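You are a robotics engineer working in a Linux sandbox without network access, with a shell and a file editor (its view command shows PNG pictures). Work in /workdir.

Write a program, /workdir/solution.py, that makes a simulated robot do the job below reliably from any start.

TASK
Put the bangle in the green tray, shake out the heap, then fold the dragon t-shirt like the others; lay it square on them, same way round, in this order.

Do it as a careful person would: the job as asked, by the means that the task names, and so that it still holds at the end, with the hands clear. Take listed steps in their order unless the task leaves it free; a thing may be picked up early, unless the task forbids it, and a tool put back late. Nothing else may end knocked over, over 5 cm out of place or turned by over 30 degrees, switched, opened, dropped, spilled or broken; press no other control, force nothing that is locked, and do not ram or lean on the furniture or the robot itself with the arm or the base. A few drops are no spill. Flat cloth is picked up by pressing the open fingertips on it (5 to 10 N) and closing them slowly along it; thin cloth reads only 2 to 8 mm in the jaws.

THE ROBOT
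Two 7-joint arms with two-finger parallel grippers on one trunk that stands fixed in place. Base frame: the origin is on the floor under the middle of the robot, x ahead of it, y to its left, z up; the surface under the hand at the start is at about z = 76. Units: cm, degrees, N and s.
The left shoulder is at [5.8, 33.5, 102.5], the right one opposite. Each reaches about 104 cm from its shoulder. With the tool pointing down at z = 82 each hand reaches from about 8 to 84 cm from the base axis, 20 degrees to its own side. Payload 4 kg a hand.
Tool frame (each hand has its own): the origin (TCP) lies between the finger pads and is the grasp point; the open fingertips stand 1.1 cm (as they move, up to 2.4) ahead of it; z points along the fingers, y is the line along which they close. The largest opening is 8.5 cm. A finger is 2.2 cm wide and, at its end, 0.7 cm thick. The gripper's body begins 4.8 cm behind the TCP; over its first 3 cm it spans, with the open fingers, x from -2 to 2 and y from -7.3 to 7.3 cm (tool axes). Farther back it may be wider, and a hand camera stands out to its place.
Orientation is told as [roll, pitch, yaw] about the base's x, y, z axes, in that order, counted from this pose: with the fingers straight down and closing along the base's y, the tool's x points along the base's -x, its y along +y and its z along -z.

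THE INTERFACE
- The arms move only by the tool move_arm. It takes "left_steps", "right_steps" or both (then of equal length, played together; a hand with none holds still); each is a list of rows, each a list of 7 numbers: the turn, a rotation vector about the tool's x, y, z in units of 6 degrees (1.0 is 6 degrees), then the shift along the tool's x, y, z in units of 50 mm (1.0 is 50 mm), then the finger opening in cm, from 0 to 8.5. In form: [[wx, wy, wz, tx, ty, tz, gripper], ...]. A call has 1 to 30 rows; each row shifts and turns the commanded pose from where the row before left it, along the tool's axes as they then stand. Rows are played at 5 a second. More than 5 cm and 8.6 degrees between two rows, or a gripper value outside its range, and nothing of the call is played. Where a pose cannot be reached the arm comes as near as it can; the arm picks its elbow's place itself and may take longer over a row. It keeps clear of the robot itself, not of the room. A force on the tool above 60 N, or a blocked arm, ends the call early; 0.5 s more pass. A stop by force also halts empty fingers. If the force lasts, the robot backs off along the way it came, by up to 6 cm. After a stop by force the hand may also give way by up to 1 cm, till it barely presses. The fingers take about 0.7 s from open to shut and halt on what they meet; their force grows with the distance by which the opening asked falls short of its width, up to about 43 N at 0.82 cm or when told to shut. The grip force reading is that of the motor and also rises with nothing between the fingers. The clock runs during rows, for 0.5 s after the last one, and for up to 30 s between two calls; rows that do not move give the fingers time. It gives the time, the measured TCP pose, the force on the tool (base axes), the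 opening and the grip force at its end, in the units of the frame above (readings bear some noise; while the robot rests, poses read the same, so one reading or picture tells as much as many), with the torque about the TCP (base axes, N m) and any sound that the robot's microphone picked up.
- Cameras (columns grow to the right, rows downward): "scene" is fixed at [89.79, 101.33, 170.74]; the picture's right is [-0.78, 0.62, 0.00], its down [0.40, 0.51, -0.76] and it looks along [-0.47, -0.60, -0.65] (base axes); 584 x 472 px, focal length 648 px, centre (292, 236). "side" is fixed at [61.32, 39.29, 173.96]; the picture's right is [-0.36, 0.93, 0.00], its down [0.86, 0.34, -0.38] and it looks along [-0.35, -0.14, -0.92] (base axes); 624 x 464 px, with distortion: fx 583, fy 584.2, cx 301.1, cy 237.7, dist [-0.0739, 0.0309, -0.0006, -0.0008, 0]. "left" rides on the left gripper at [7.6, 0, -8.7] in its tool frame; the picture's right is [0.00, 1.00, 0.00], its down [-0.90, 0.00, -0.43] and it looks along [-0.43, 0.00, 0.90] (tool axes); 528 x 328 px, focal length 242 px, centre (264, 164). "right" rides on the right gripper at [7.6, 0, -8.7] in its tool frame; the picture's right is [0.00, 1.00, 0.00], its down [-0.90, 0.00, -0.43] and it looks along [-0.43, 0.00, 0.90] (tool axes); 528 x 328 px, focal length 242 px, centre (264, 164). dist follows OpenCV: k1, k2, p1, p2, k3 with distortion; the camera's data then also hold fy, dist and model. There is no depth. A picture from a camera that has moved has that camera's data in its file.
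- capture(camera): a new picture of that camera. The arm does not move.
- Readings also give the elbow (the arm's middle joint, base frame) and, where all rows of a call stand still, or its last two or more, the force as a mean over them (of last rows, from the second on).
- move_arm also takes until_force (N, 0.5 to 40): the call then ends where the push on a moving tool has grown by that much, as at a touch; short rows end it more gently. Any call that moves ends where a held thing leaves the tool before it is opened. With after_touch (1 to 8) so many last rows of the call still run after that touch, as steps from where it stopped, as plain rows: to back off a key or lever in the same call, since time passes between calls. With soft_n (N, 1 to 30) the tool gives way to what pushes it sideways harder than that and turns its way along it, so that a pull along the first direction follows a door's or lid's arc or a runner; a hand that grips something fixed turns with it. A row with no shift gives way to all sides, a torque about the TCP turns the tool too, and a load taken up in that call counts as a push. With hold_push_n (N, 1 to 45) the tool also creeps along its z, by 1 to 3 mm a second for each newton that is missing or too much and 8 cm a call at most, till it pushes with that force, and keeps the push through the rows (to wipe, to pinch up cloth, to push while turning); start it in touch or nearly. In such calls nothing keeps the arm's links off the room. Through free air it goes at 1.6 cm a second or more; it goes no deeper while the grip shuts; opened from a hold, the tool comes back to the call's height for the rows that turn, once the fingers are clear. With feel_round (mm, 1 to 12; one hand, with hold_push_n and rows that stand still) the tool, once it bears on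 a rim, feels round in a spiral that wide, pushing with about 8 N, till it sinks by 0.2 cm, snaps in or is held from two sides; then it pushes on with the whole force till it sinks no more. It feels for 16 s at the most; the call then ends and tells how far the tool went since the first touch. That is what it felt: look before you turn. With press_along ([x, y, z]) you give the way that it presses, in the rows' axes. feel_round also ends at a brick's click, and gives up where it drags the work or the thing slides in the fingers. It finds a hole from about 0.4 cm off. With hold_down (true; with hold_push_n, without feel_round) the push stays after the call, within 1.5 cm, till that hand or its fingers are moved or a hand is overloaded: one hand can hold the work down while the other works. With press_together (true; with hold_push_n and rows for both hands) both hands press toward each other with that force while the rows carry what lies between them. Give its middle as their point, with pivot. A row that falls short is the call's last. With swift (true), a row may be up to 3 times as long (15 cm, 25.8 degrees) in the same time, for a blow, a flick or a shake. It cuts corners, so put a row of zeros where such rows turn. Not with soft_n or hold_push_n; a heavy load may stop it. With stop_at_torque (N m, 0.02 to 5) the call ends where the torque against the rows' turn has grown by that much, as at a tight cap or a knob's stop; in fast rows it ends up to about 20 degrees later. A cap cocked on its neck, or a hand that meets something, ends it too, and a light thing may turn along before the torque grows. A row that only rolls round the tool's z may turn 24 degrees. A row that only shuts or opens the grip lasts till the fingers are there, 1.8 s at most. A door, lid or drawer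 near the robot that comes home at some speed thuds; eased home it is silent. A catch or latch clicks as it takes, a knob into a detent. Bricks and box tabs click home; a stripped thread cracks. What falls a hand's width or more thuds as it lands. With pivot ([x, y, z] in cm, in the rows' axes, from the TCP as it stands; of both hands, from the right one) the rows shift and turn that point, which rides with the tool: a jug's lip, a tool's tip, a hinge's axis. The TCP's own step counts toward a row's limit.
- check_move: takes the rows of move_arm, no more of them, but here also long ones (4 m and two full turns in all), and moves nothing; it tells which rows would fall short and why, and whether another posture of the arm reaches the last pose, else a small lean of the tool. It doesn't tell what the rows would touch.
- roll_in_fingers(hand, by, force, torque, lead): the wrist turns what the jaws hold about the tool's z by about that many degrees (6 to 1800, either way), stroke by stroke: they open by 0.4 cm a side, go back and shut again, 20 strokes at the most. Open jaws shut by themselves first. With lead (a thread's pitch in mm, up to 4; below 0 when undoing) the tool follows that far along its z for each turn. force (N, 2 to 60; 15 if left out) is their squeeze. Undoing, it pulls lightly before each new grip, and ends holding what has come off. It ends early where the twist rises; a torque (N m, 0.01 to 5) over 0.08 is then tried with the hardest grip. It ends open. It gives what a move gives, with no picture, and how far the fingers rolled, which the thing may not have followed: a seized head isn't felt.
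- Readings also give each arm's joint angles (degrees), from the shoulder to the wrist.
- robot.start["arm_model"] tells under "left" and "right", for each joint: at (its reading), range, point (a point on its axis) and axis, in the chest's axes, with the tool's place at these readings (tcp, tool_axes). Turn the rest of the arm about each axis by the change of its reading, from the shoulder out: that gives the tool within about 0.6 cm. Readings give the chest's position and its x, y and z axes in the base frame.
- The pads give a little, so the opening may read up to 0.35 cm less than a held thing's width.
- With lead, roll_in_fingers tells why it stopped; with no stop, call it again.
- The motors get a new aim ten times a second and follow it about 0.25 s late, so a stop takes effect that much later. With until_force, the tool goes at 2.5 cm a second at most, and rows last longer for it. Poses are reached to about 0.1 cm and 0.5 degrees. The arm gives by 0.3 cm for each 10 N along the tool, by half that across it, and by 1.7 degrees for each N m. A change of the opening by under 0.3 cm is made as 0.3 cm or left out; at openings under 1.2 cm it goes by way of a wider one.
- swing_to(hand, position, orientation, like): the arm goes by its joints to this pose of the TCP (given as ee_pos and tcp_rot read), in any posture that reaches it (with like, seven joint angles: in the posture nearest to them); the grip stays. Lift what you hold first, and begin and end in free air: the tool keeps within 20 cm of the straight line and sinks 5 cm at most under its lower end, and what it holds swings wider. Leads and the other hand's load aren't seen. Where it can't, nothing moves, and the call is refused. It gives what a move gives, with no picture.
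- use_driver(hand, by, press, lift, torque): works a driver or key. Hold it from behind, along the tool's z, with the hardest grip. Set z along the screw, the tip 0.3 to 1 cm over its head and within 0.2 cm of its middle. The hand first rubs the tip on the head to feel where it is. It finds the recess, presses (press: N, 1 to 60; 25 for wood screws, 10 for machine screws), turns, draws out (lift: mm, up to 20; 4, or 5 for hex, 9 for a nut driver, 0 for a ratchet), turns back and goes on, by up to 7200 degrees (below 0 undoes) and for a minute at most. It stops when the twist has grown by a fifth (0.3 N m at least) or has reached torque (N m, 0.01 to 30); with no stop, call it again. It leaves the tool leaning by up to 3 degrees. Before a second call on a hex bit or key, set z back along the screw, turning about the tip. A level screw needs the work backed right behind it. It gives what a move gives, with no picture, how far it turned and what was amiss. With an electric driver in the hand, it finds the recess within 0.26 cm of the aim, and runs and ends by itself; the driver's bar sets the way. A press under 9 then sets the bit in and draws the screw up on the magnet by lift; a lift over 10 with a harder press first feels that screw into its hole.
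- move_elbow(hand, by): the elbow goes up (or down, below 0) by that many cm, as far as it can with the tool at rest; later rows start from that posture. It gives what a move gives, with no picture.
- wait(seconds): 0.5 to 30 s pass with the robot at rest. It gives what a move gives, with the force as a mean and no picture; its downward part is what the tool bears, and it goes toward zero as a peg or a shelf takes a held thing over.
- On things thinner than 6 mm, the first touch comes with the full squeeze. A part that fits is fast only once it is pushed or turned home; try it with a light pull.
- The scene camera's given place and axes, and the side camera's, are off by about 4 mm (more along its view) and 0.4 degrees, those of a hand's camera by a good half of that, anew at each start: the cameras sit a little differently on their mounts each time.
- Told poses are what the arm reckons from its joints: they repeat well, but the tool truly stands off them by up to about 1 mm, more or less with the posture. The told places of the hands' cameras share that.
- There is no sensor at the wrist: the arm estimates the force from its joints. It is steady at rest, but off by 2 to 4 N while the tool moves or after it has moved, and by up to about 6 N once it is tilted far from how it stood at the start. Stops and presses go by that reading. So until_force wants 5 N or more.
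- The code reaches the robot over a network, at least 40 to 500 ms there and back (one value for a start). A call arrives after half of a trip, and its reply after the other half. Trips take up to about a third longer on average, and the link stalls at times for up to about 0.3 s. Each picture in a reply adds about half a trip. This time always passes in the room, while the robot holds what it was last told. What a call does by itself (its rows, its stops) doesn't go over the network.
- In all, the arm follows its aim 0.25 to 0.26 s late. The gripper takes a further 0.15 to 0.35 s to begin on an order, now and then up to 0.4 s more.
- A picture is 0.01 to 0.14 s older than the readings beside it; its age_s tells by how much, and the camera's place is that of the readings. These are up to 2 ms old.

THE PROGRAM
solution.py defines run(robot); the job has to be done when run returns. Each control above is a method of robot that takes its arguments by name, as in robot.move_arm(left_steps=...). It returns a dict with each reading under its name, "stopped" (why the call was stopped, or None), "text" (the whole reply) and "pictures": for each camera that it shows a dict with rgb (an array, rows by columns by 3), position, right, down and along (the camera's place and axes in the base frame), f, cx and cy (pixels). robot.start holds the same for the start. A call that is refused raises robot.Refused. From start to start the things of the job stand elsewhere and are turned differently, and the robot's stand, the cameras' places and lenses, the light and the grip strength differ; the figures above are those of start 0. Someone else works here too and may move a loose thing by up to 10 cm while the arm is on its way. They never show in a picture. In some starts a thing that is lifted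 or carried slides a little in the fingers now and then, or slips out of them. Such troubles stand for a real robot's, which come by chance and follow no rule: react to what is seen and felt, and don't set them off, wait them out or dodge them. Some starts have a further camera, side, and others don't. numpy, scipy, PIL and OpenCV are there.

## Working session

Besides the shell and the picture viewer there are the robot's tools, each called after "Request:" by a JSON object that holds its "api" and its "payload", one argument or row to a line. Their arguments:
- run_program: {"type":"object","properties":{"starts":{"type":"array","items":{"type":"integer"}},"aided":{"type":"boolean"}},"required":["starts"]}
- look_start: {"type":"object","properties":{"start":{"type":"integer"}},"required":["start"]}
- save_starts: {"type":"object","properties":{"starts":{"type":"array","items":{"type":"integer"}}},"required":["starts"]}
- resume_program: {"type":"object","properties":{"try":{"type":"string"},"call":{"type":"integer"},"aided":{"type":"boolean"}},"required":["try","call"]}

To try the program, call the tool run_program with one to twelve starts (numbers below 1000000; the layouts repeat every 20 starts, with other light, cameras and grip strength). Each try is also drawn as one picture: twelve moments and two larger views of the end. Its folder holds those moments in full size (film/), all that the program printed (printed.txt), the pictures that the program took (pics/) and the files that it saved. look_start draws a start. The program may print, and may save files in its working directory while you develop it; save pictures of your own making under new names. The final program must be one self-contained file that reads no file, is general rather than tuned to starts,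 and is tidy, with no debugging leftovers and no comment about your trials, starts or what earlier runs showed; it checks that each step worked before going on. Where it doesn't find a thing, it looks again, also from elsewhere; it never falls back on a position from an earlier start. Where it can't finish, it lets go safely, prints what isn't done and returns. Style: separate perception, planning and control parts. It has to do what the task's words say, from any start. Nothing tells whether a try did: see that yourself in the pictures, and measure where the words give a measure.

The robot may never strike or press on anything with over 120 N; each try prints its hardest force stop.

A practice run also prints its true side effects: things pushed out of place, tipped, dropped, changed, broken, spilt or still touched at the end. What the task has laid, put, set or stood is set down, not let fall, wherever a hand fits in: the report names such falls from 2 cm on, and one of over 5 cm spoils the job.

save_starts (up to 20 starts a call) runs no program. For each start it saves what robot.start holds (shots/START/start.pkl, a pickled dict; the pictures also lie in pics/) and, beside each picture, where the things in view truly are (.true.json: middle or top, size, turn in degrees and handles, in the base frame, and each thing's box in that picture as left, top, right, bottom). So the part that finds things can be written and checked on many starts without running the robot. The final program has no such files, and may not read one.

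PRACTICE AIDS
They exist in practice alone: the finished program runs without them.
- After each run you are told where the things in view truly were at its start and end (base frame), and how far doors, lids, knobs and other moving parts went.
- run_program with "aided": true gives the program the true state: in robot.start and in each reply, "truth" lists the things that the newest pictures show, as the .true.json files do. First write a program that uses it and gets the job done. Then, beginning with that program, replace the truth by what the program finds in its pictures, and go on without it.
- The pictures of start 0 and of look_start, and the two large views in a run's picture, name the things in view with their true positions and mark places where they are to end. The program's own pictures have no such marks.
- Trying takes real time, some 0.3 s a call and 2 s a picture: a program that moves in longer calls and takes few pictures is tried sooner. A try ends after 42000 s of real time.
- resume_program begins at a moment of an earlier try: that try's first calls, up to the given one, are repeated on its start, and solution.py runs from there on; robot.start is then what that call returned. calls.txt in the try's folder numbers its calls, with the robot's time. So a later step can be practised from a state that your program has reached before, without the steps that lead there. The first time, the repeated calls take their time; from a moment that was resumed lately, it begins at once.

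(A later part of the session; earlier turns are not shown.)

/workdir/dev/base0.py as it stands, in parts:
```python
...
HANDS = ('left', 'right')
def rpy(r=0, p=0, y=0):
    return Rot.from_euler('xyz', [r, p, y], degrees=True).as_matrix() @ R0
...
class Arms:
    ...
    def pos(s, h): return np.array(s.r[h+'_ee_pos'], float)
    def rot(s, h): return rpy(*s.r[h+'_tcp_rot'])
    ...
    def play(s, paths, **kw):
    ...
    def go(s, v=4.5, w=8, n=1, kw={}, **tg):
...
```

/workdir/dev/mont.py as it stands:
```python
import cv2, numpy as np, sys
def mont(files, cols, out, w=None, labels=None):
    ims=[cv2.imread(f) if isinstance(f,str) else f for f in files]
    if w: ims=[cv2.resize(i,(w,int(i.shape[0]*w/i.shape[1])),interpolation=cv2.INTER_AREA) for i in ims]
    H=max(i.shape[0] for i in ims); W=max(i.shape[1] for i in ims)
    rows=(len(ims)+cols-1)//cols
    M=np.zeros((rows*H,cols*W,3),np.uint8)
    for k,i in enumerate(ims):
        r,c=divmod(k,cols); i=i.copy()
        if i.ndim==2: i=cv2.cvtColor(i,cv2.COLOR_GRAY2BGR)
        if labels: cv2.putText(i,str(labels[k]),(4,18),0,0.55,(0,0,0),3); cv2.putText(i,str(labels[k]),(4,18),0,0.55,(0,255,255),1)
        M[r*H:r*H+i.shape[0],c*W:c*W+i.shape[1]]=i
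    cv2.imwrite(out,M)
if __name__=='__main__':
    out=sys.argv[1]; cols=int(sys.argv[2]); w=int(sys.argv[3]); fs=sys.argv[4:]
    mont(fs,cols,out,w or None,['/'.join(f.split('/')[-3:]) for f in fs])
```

```bash
cd /workdir; ls -R runs/ | head -100; cat runs/002_start0/calls.txt; cut -c1-420 runs/002_start0/printed.txt
```

```text
runs/:
002_start0

runs/002_start0:
calls.txt
film
film.png
pics
printed.txt
solution.py

runs/002_start0/film:
00_0s.png
01_6s.png
02_6s.png
03_13s.png
04_13s.png
05_16s.png
06_16s.png
07_24s.png
08_24s.png
09_24s.png
10_24s.png
11_25s.png

runs/002_start0/pics:
000_left.json
000_left.png
000_right.json
000_right.png
000_scene.json
000_scene.png
000_side.json
000_side.png
002_left.json
002_left.png
003_right.json
003_right.png
005_left.json
005_left.png
006_right.json
006_right.png
010_right.json
010_right.png
014_scene.json
014_scene.png
018_left.json
018_left.png
019_scene.json
019_scene.png
020_right.json
020_right.png
1 1.9 s move_arm
2 2.0 s capture
3 2.2 s capture
4 3.6 s move_arm
5 3.8 s capture
6 3.9 s capture
7 5.6 s move_arm
8 8.2 s move_arm
9 8.3 s capture
10 12.9 s move_arm
11 15.4 s move_arm
12 15.5 s capture
13 20.3 s move_arm
14 24.0 s move_arm
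15 24.1 s capture
16 24.3 s capture
17 24.5 s capture
dict_keys(['stopped', 'text', 'time_s', 'left_ee_pos', 'left_tcp_rot', 'left_force', 'left_ft_torque', 'left_finger_gap', 'left_grip_force', 'left_joint angles', 'left_elbow', 'right_ee_pos', 'right_tcp_rot', 'right_force', 'right_ft_torque', 'right_finger_gap', 'right_grip_force', 'right_joint angles', 'right_elbow', 'chest position', 'chest axes', 'truth', 'pictures', 'arm_model']) [{'name': 'bangle', 'centre': [41
[   4.0] t=1.9  l: [50.28, 53.94, 118.85] [0.2, 5.8, 0.1] F[-0.2, 0.0, -1.8] g8.51 r: [48.71, -0.23, 116.57] [0.5, 4.8, 0.0] F[0.5, 0.2, -1.2] g8.51 
time_s: 1.9
left_ee_pos: [50.28, 53.94, 118.85]
left_tcp_rot: [0.2, 5.8, 0.1]
left_force: [-0.2, 0.0, -1.8]
left_ft_torque: [-0.08, 0.0, -0.06]
left_finger_gap: 8.51
left_grip_force: 0.1
left_joint angles: [-17.8, 32.5, 16.8, 36.1, -6.3, 117.2, -150.2]
left_elbow: [27.49, 40.49, 137.9]
left hand out of reach, approached as far as the arm can: row 4 (row 4: joint 6 at its end (1 is at the shoulder); short by 1.6 cm and 1.0 degrees)
right_ee_pos: [48.71, -0.23, 116.57]
right_tcp_rot: [0.5, 4.8, 0.0]
right_force: [0.5, 0.2, -1.2]
right_ft_torque: [-0.09, 0.21, -0.04]
right_finger_gap: 8.51
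right_grip_force: 0.1
right_joint angles: [35.4, 39.8, -0.4, 26.5, -3.3, 117.2, 142.9]
right_elbow: [28.29, -17.8, 134.81]
right hand out of reach, approached as far as the arm can: row 4 (row 4: joint 6 at its end (1 is at the shoulder); short by 3.3 cm and 2.0 degrees)
left joints allow a turn about the tool's z of: [330.0, -30.0]
right joints allow a turn about the tool's z of: [320.0, -30.0]
chest position: [0.01, -0.01, 102.49]
chest axes: [[1.0, 0.0, 0.0], [0.0, 1.0, 0.0], [0.0, 0.0, 1.0]] dict_keys(['stopped', 'text', 'time_s', 'left_ee_pos', 'left_tcp_rot', 'left_force', 'left_ft_torque', 'left_finger_gap', 'left_grip_force', 'left_joint angles', 'left_elbow', 'left hand out of reach, approached as far as the arm can', 'right_ee_pos', 'right_tcp_rot', 'right_force', 'right_ft_torque', 'right_finger_gap', 'right_grip_force', 'right_joint 
[   5.0] cap left [{'name': 'dragon t-shirt', 'centre': [46.4, 10.1, 80.3], 'corners': [[58.5, 7.7, 84.2], [56.5, 21.1, 76.8], [34.1, 16.8, 76.6], [35.3, 3.0, 78.2]], 'top_z': 90.1, 'own_corners': [[52.7, 19.8, 76.2], [47.8, 15.6, 76.1], [35.2, 17.0, 77.1], [44.2, 17.5, 76.1]], 'lies_open': 0.13, 'neck': [40.4, 5.3, 78.3]}]
taken dict_keys(['stopped', 'text', 'taken', 'truth', 'pictures']) [{'name': 'bangle', 'centre': [41.4, 37.2, 77.1], 'size': [7.4, 7.4, 2.2], 'yaw': -179.0, 'tilt': 0, 'foot_top_z': [76.0, 78.2]}, {'name': 'bangle tray', 'top': [36.5, 56.5, 76.5], 'size': [10.7, 10.7], 'yaw': -107.0}, {'name': 'dragon t-shirt', 'centre': [46.4, 10.1, 80.3], 'corners': [[58.5, 7.7, 84.2], [56.5, 21.1, 76.8], [34.1, 16.8, 76.6], [35.3,
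[   5.8] cap right [{'name': 'dragon t-shirt', 'centre': [46.4, 10.1, 80.3], 'corners': [[58.5, 7.7, 84.2], [56.5, 21.1, 76.8], [34.1, 16.8, 76.6], [35.3, 3.0, 78.2]], 'top_z': 90.1, 'own_corners': [[52.7, 19.8, 76.2], [47.8, 15.6, 76.1], [35.2, 17.0, 77.1], [44.2, 17.5, 76.1]], 'lies_open': 0.13, 'neck': [40.4, 5.3, 78.3]}]
[{'name': 'bangle', 'centre': [41.4, 37.2, 77.1], 'size': [7.4, 7.4, 2.2], 'yaw': -179.0, 'tilt': 0, 'foot_top_z': [76.0, 78.2]}, {'name': 'bangle tray', 'top': [36.5, 56.5, 76.5], 'size': [10.7, 10.7], 'yaw': -107.0}, {'name': 'dragon t-shirt', 'centre': [46.4, 10.1, 80.3], 'corners': [[58.5, 7.7, 84.2], [56.5, 21.1, 76.8], [34.1, 16.8, 76.6], [35.3, 3.0, 78.2]], 'top_z': 90.1, 'own_corners': [[52.7, 19.8, 76.2], [4
[   8.2] t=3.6  l: [50.36, 53.16, 119.65] [0.2, 5.2, 0.1] F[-1.5, 1.1, -2.2] g8.51 r: [49.0, -1.12, 117.43] [0.6, 4.1, 0.1] F[0.3, 1.2, -1.3] g8.51 
[   9.0] cap left [{'name': 'dragon t-shirt', 'centre': [46.4, 10.1, 80.3], 'corners': [[58.5, 7.7, 84.2], [56.5, 21.1, 76.8], [34.1, 16.8, 76.6], [35.3, 3.0, 78.2]], 'top_z': 90.1, 'own_corners': [[52.7, 19.8, 76.2], [47.8, 15.6, 76.1], [35.2, 17.0, 77.1], [44.2, 17.5, 76.1]], 'lies_open': 0.13, 'neck': [40.4, 5.3, 78.3]}]
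[   9.6] cap right [{'name': 'dragon t-shirt', 'centre': [46.4, 10.1, 80.3], 'corners': [[58.5, 7.7, 84.2], [56.5, 21.1, 76.8], [34.1, 16.8, 76.6], [35.3, 3.0, 78.2]], 'top_z': 90.1, 'own_corners': [[52.7, 19.8, 76.2], [47.8, 15.6, 76.1], [35.2, 17.0, 77.1], [44.2, 17.5, 76.1]], 'lies_open': 0.13, 'neck': [40.4, 5.3, 78.3]}]
[  12.9] t=5.6  l: [45.05, 60.0, 120.06] [0.0, -0.1, -0.1] F[0.6, -1.3, -0.9] g8.51 r: [46.6, 10.17, 99.97] [-0.2, -0.2, -0.3] F[-0.6, 0.2, 1.5] g8.51 
[  39.3] t=8.2  l: [45.05, 60.01, 120.05] [0.1, 0.0, -0.1] F[0.4, -0.7, -1.1] g8.51 r: [46.23, 10.15, 81.99] [0.1, -0.2, 0.2] F[-0.5, -0.7, 1.7] g8.51 
[  43.4] cap right [{'name': 'dragon t-shirt', 'centre': [46.1, 10.2, 79.4], 'corners': [[53.8, 1.9, 76.2], [57.2, 20.6, 77.7], [33.7, 16.9, 76.6], [34.6, 2.8, 77.8]], 'top_z': 87.8, 'own_corners': [[52.7, 19.8, 76.1], [47.8, 15.6, 76.1], [34.8, 17.0, 77.1], [44.2, 17.6, 76.1]], 'lies_open': 0.13, 'neck': [39.8, 5.2, 77.7]}]
[ 202.2] t=12.9  l: [45.05, 60.01, 120.05] [0.1, 0.0, -0.1] F[0.2, -0.8, -1.0] g8.51 r: [46.25, 10.11, 82.13] [0.2, 0.1, 0.1] F[-1.0, -1.5, 3.1] g1.21 
[ 287.4] t=15.4  l: [45.06, 60.01, 120.05] [0.1, 0.0, -0.1] F[0.3, -0.7, -1.0] g8.51 r: [52.76, 10.15, 108.48] [0.3, 0.0, 0.1] F[-1.5, -0.4, -3.2] g1.21 
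[ 290.8] cap scene [{'name': 'dragon t-shirt', 'centre': [52.3, 10.3, 96.4], 'corners': [[63.2, 8.8, 103.5], [56.2, 22.6, 79.5], [39.5, 12.6, 94.4], [43.4, 4.2, 90.8]], 'top_z': 112.6, 'own_corners': [[52.2, 19.6, 76.2], [49.9, 14.0, 78.2], [46.1, 11.7, 89.2], [50.9, 13.8, 92.8]], 'lies_open': 0.09, 'neck': [47.9, 7.6, 99.6]}]
[ 465.8] t=20.3  l: [45.03, 59.97, 120.01] [0.1, 0.0, -0.1] F[0.3, 0.2, 0.6] g8.51 r: [54.16, 10.34, 164.92] [-27.8, -90.0, 72.9] F[-0.8, -1.8, 0.0] g1.12 
[ 619.0] t=24.0  l: [40.87, 64.21, 120.02] [-8.0, -49.9, -55.5] F[1.4, -1.4, -0.1] g8.51 r: [54.17, 10.36, 164.93] [-63.3, -89.6, 108.1] F[-1.8, -1.9, -1.2] g1.12 
[ 626.5] cap left [{'name': 'dragon t-shirt', 'centre': [58.8, 13.8, 155.9], 'corners': [[67.6, 18.6, 134.4], [54.6, 22.8, 142.5], [50.8, 8.7, 167.3], [64.6, 8.1, 158.4]], 'top_z': 170.8, 'own_corners': [[58.9, 22.3, 131.5], [59.5, 17.2, 136.5], [56.9, 12.5, 143.3], [58.1, 17.3, 154.1]], 'lies_open': 0.07, 'neck': [60.0, 12.0, 156.3]}]
[ 636.8] cap scene [{'name': 'dragon t-shirt', 'centre': [58.8, 13.8, 155.9], 'corners': [[67.5, 18.6, 134.4], [54.6, 22.8, 142.5], [50.8, 8.7, 167.3], [64.6, 8.1, 158.4]], 'top_z': 170.8, 'own_corners': [[58.9, 22.4, 131.5], [59.5, 17.2, 136.5], [56.9, 12.5, 143.3], [58.1, 17.3, 154.1]], 'lies_open': 0.07, 'neck': [60.0, 12.0, 156.3]}]
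[ 646.2] cap right [{'name': 'dragon t-shirt', 'centre': [58.8, 13.8, 155.9], 'corners': [[67.6, 18.6, 134.4], [54.7, 22.8, 142.5], [50.8, 8.7, 167.3], [64.5, 8.1, 158.4]], 'top_z': 170.8, 'own_corners': [[58.9, 22.4, 131.5], [59.5, 17.2, 136.5], [56.9, 12.5, 143.3], [58.1, 17.3, 154.1]], 'lies_open': 0.07, 'neck': [60.0, 12.0, 156.3]}]
time_s: 24.0
left_ee_pos: [40.87, 64.21, 120.02]
left_tcp_rot: [-8.0, -49.9, -55.5]
left_force: [1.4, -1.4, -0.1]
left_ft_torque: [0.12, 0.21, -0.03]
left_finger_gap: 8.51
left_grip_force: 0.0
left_joint angles: [-82.1, 53.2, -75.1, 37.2, 0.7, 117.6, -101.5]
left_elbow: [9.6, 66.2, 128.2]
left hand out of reach, approached as far as the arm can: row 11 (row 11: joint 6 at its end (1 is at the shoulder); short by 0.5 cm and 7.0 degrees)
right_ee_pos: [54.17, 10.36, 164.93]
right_tcp_rot: [-63.3, -89.6, 108.1]
right_force: [-1.8, -1.9, -1.2]
right_ft_torque: [0.1, 0.23, -0.19]
right_finger_gap: 1.12
right_grip_force: 38.7
right_joint angles: [22.2, 19.2, -43.2, 28.4, 26.0, 46.2, 175.4]
right_elbow: [18.71, -28.6, 142.4]
left joints allow a turn about the tool's z of: [280.0, -80.0]
chest position: [0.01, -0.01, 102.49]
chest axes: [[1.0, 0.0, 0.0], [0.0, 1.0, 0.0], [0.0, 0.0, 1.0]]
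```

View /workdir/runs/002_start0/film.png

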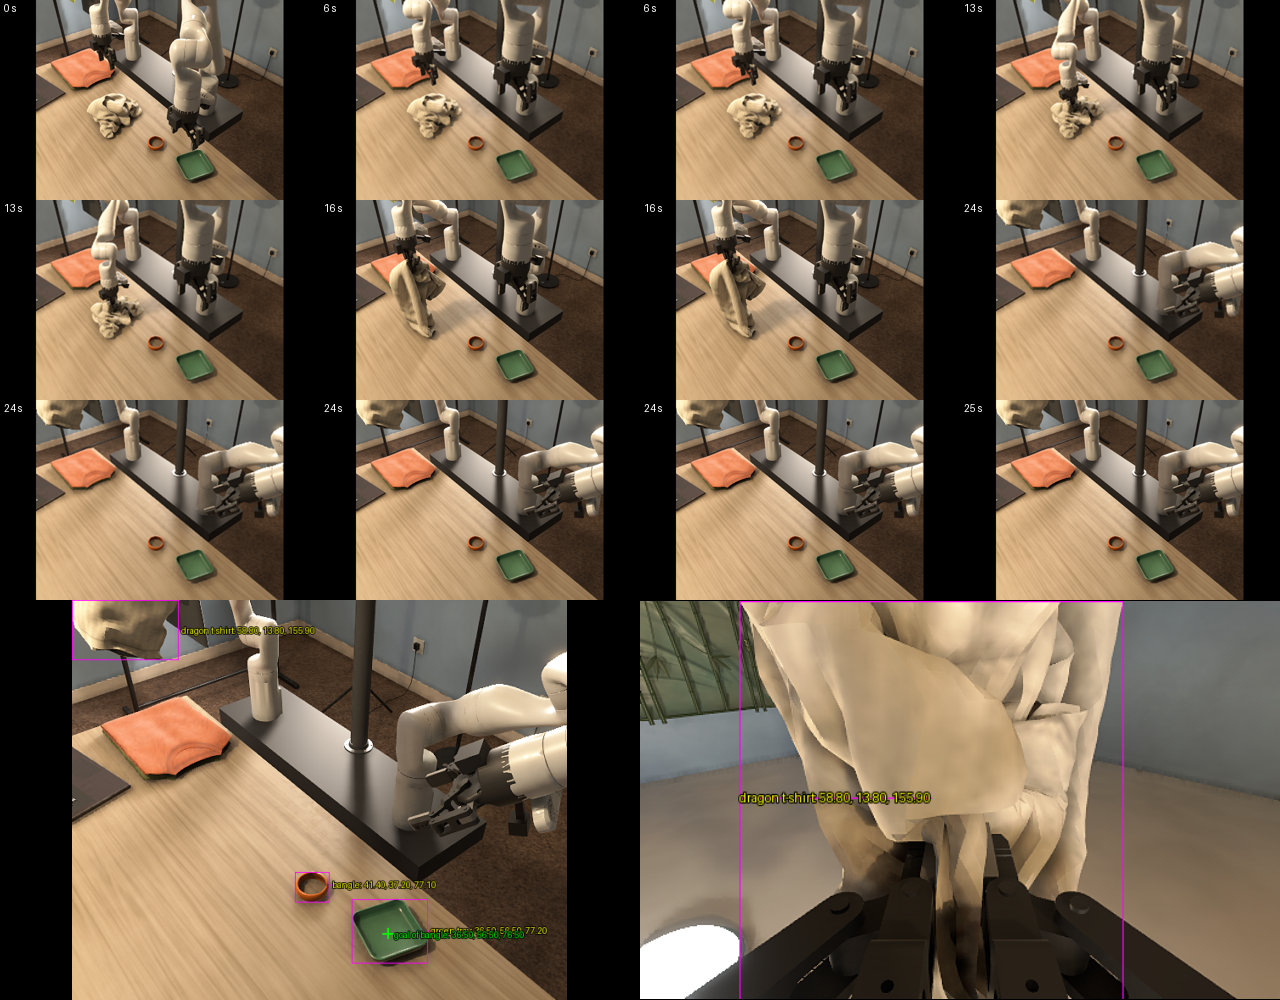

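```bash
cd /workdir; python3 dev/mont.py tmp/a.png 3 0 runs/002_start0/pics/{002_left,003_right,010_right,018_left,014_scene,020_right}.png
```

```text
(no output)
```

View /workdir/tmp/a.png

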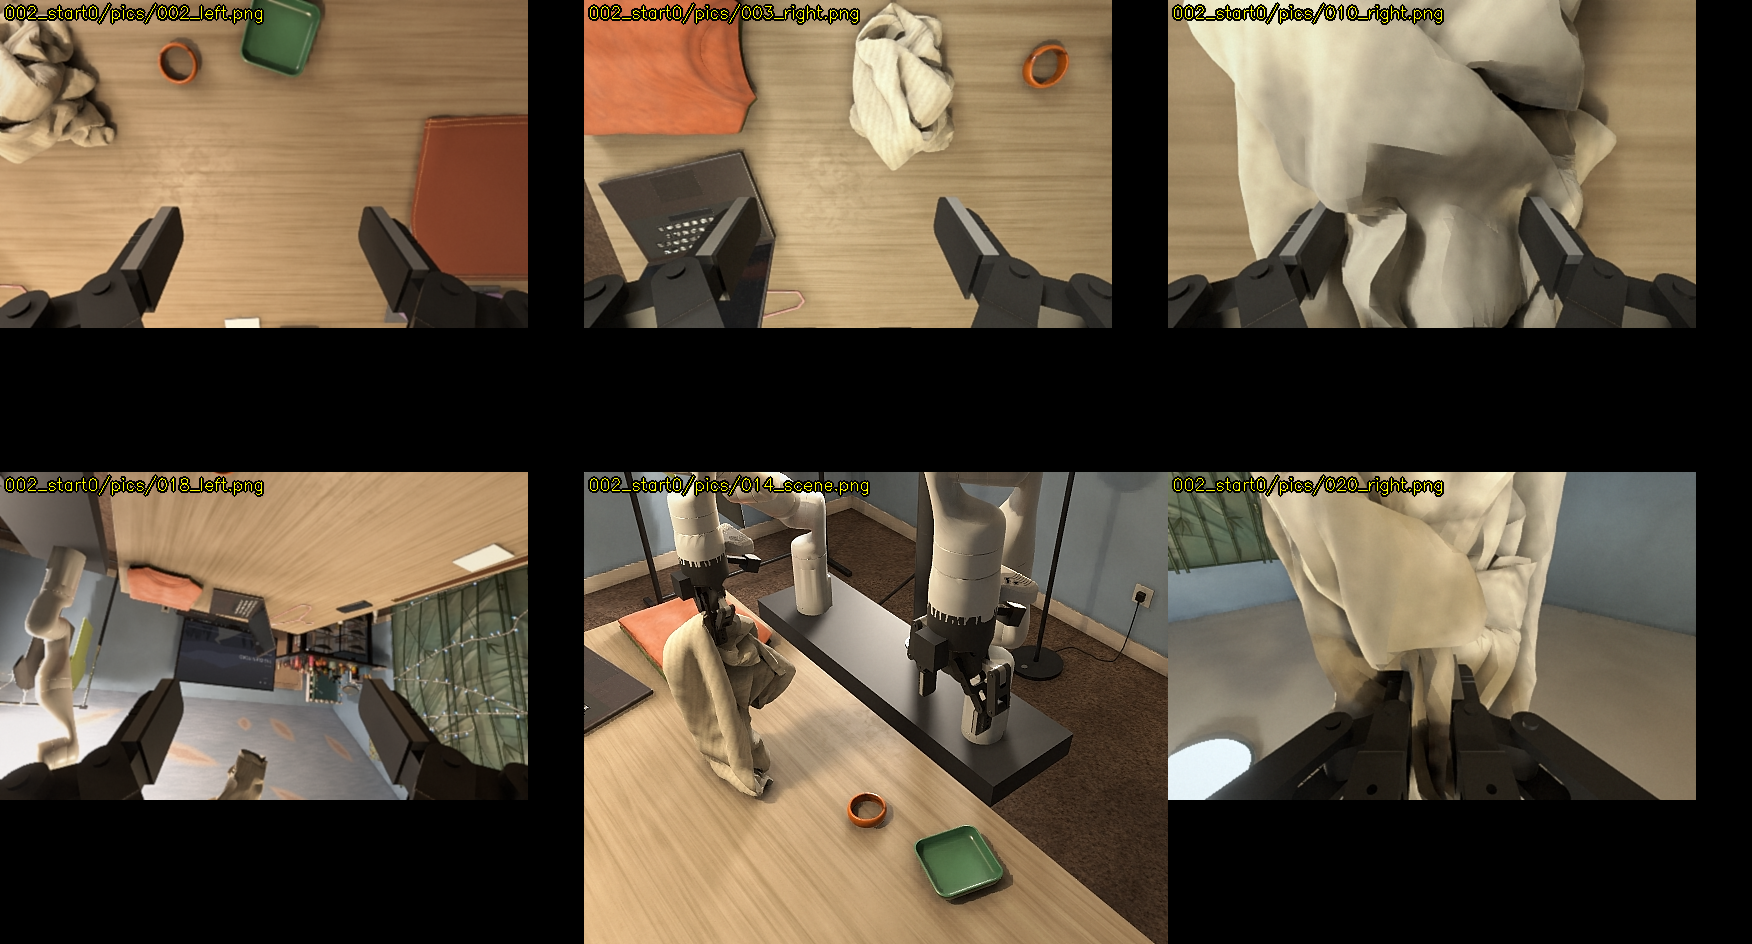

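```bash
cd /workdir; python3 --version; python3 -c "
import pkgutil,sys
print([m.name for m in pkgutil.iter_modules() if 'site-packages' in str(getattr(m.module_finder,'path',''))])"; lscpu | head -20
cat > dev/kin.py <<'E'
import numpy as np, pickle
from scipy.spatial.transform import Rotation as Rot
d=pickle.load(open('/workdir/shots/0/start.pkl','rb'))
M=d['arm_model']; C=np.array(d['chest position'])
def fk(h,q):
    m=M[h]; R=np.eye(3); t=np.zeros(3); P=[];Ax=[]
    for p,a,q0,qi in zip(m['point'],m['axis'],m['at'],q):
        p=np.array(p);a=np.array(a)/np.linalg.norm(a)
        P.append(R@p+t+C);Ax.append(R@a)
        r=Rot.from_rotvec(a*np.radians(qi-q0)).as_matrix()
        t=t+R@(p-r@p);R=R@r
    return R@np.array(m['tcp'])+t+C, R@np.array(m['tool_axes']).T, np.array(P),np.array(Ax)
if __name__=='__main__':
    np.set_printoptions(precision=2,suppress=True)
    for h in M:
        print(*fk(h,np.zeros(7)),sep='\n')
    print(fk('right',[22.2, 19.2, -43.2, 28.4, 26.0, 46.2, 175.4])[:2])
E
python3 dev/kin.py
```

```text
Python 3.13.15
['OpenGL', 'PIL', 'absl', 'etils', 'fsspec', 'glfw', 'importlib_resources', 'mujoco', 'numpy', 'scipy', 'typing_extensions', 'zipp']
[  6.01  32.85 206.95]
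[[-1.  0. -0.]
 [-0. -1. -0.]
 [-0. -0.  1.]]
[[  6.01  32.99  89.65]
 [  6.02  33.53 102.49]
 [  6.01  34.17 123.52]
 [  6.01  33.53 144.57]
 [  6.01  32.89 165.41]
 [  6.    32.87 176.  ]
 [  6.01  32.86 192.75]]
[[ 0.  0. -1.]
 [-0.  1.  0.]
 [-0.  0.  1.]
 [-0.  1. -0.]
 [-0.  0.  1.]
 [-0.  1.  0.]
 [-0. -0.  1.]]
[  6.02 -32.87 206.96]
[[-1.  0. -0.]
 [-0. -1.  0.]
 [-0.  0.  1.]]
[[  6.01 -33.01  89.65]
 [  6.01 -33.55 102.49]
 [  6.01 -34.19 123.54]
 [  6.01 -33.55 144.57]
 [  6.02 -32.91 165.41]
 [  6.01 -32.89 176.01]
 [  6.01 -32.88 192.76]]
[[ 0.  0.  1.]
 [ 0.  1.  0.]
 [-0. -0. -1.]
 [ 0.  1. -0.]
 [ 0.  0. -1.]
 [ 0.  1. -0.]
 [ 0. -0. -1.]]
(array([ 54.15,  10.33, 164.94]), array([[ 0.  , -0.71,  0.71],
       [-0.01,  0.71,  0.71],
       [-1.  , -0.01, -0.  ]]))bash: lscpu: command not found
```

```bash
cd /workdir; cat >> dev/base0.py <<'E'

class Kin:
    def __init__(s, model, chest):
        s.p = np.array(model['point']) + chest; s.a = np.array(model['axis']); s.a /= np.linalg.norm(s.a, axis=1)[:, None]
        s.q0 = np.array(model['at']); s.tcp = np.array(model['tcp']) + chest; s.R = np.array(model['tool_axes']).T
        s.lo, s.hi = np.array(model['range']).T
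        s.K = [np.array([[0, -a[2], a[1]], [a[2], 0, -a[0]], [-a[1], a[0], 0]]) for a in s.a]; s.K2 = [k @ k for k in s.K]
    def fk(s, q):
        R = np.eye(3); t = np.zeros(3); P = []; Ax = []
        for p, a, K, K2, d in zip(s.p, s.a, s.K, s.K2, np.radians(np.array(q) - s.q0)):
            P.append(R @ p + t); Ax.append(R @ a)
            r = np.eye(3) + np.sin(d) * K + (1 - np.cos(d)) * K2
            t = t + R @ (p - r @ p); R = R @ r
        return R @ s.tcp + t, R @ s.R, np.array(P), np.array(Ax)

def jgo(A, K, **tg):
    n = 1
    while True:
        paths = {}; ok = True
        for h, q in tg.items():
            q0 = np.array(A.r[h+'_joint angles']); p0, R0_ = A.pos(h), A.rot(h); paths[h] = []
            for k in range(1, n+1):
                p, R = K[h].fk(q0 + (np.array(q) - q0) * k / n)[:2]
                R = Rot.from_matrix(R).as_matrix()
                ok &= np.linalg.norm(p - p0) < 4.8 and np.degrees(Rot.from_matrix(R0_.T @ R).magnitude()) < 8.3
                p0, R0_ = p, R; paths[h].append((p, R, A.g[h]))
        if ok: return A.play(paths)
        n += 2
E
cat > dev/e2.py <<'E'
def run(robot):
    print('wall', time.time())
    A = Arms(robot)
    K = {h: Kin(robot.start['arm_model'][h], np.array(robot.start['chest position'])) for h in HANDS}
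    T = {t['name']: t for t in robot.start['truth']}
    def cap(h):
        r = A.cap(h); T.update({t['name']: t for t in r['truth']}); print(A.r[h+'_joint angles'])
    jgo(A, K, left=[-25, 30, 0, 20, 0, 114, 0], right=[0, 30, 0, 20, 0, 114, 0]); cap('left'); cap('right')
    jgo(A, K, left=[15, 30, 0, 20, 0, 114, 0], right=[0, 22, 0, 45, 0, 114, 0]); cap('left'); cap('right')
    jgo(A, K, left=[15, 30, 0, 6, 0, 114, 0]); cap('left')
    jgo(A, K, left=[-25, 22, 0, 45, 0, 114, 0], right=[40, 30, 0, 20, 0, 114, 0]); cap('left'); cap('right')
    jgo(A, K, right=[40, 30, 0, 6, 0, 114, 0]); cap('right')
    jgo(A, K, right=[0, 22, 0, 45, 0, 114, 0])
    b = np.array(T['bangle']['centre']); t = np.array(T['bangle tray']['top'])
    R = rpy(0, 0, 180)
    A.go(left=([b[0], b[1]+3.35, 92], R, 4)); cap('left')
    b = np.array(T['bangle']['centre'])
    A.go(left=([b[0], b[1]+3.35, 78.8], R, 4), v=3); cap('left')
    A.go(left=(None, None, 0)); cap('left')
    A.go(left=([b[0], b[1]+3.35, 82.3], R, 0), v=3); cap('left')
    A.go(left=([t[0], t[1]+3.35, 82.3], R, 0), v=3); cap('left')
    A.go(left=([t[0], t[1]+3.35, 79.4], R, 0), v=1)
    A.go(left=(None, None, 1.8))
    A.go(left=([t[0], t[1]+3.35, 92], R), v=3); cap('left')
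    json.dump(T, open('truth.json', 'w'))
    print('wall', time.time())
E
cat dev/base0.py dev/e2.py > solution.py
```

```text
(no output)
```

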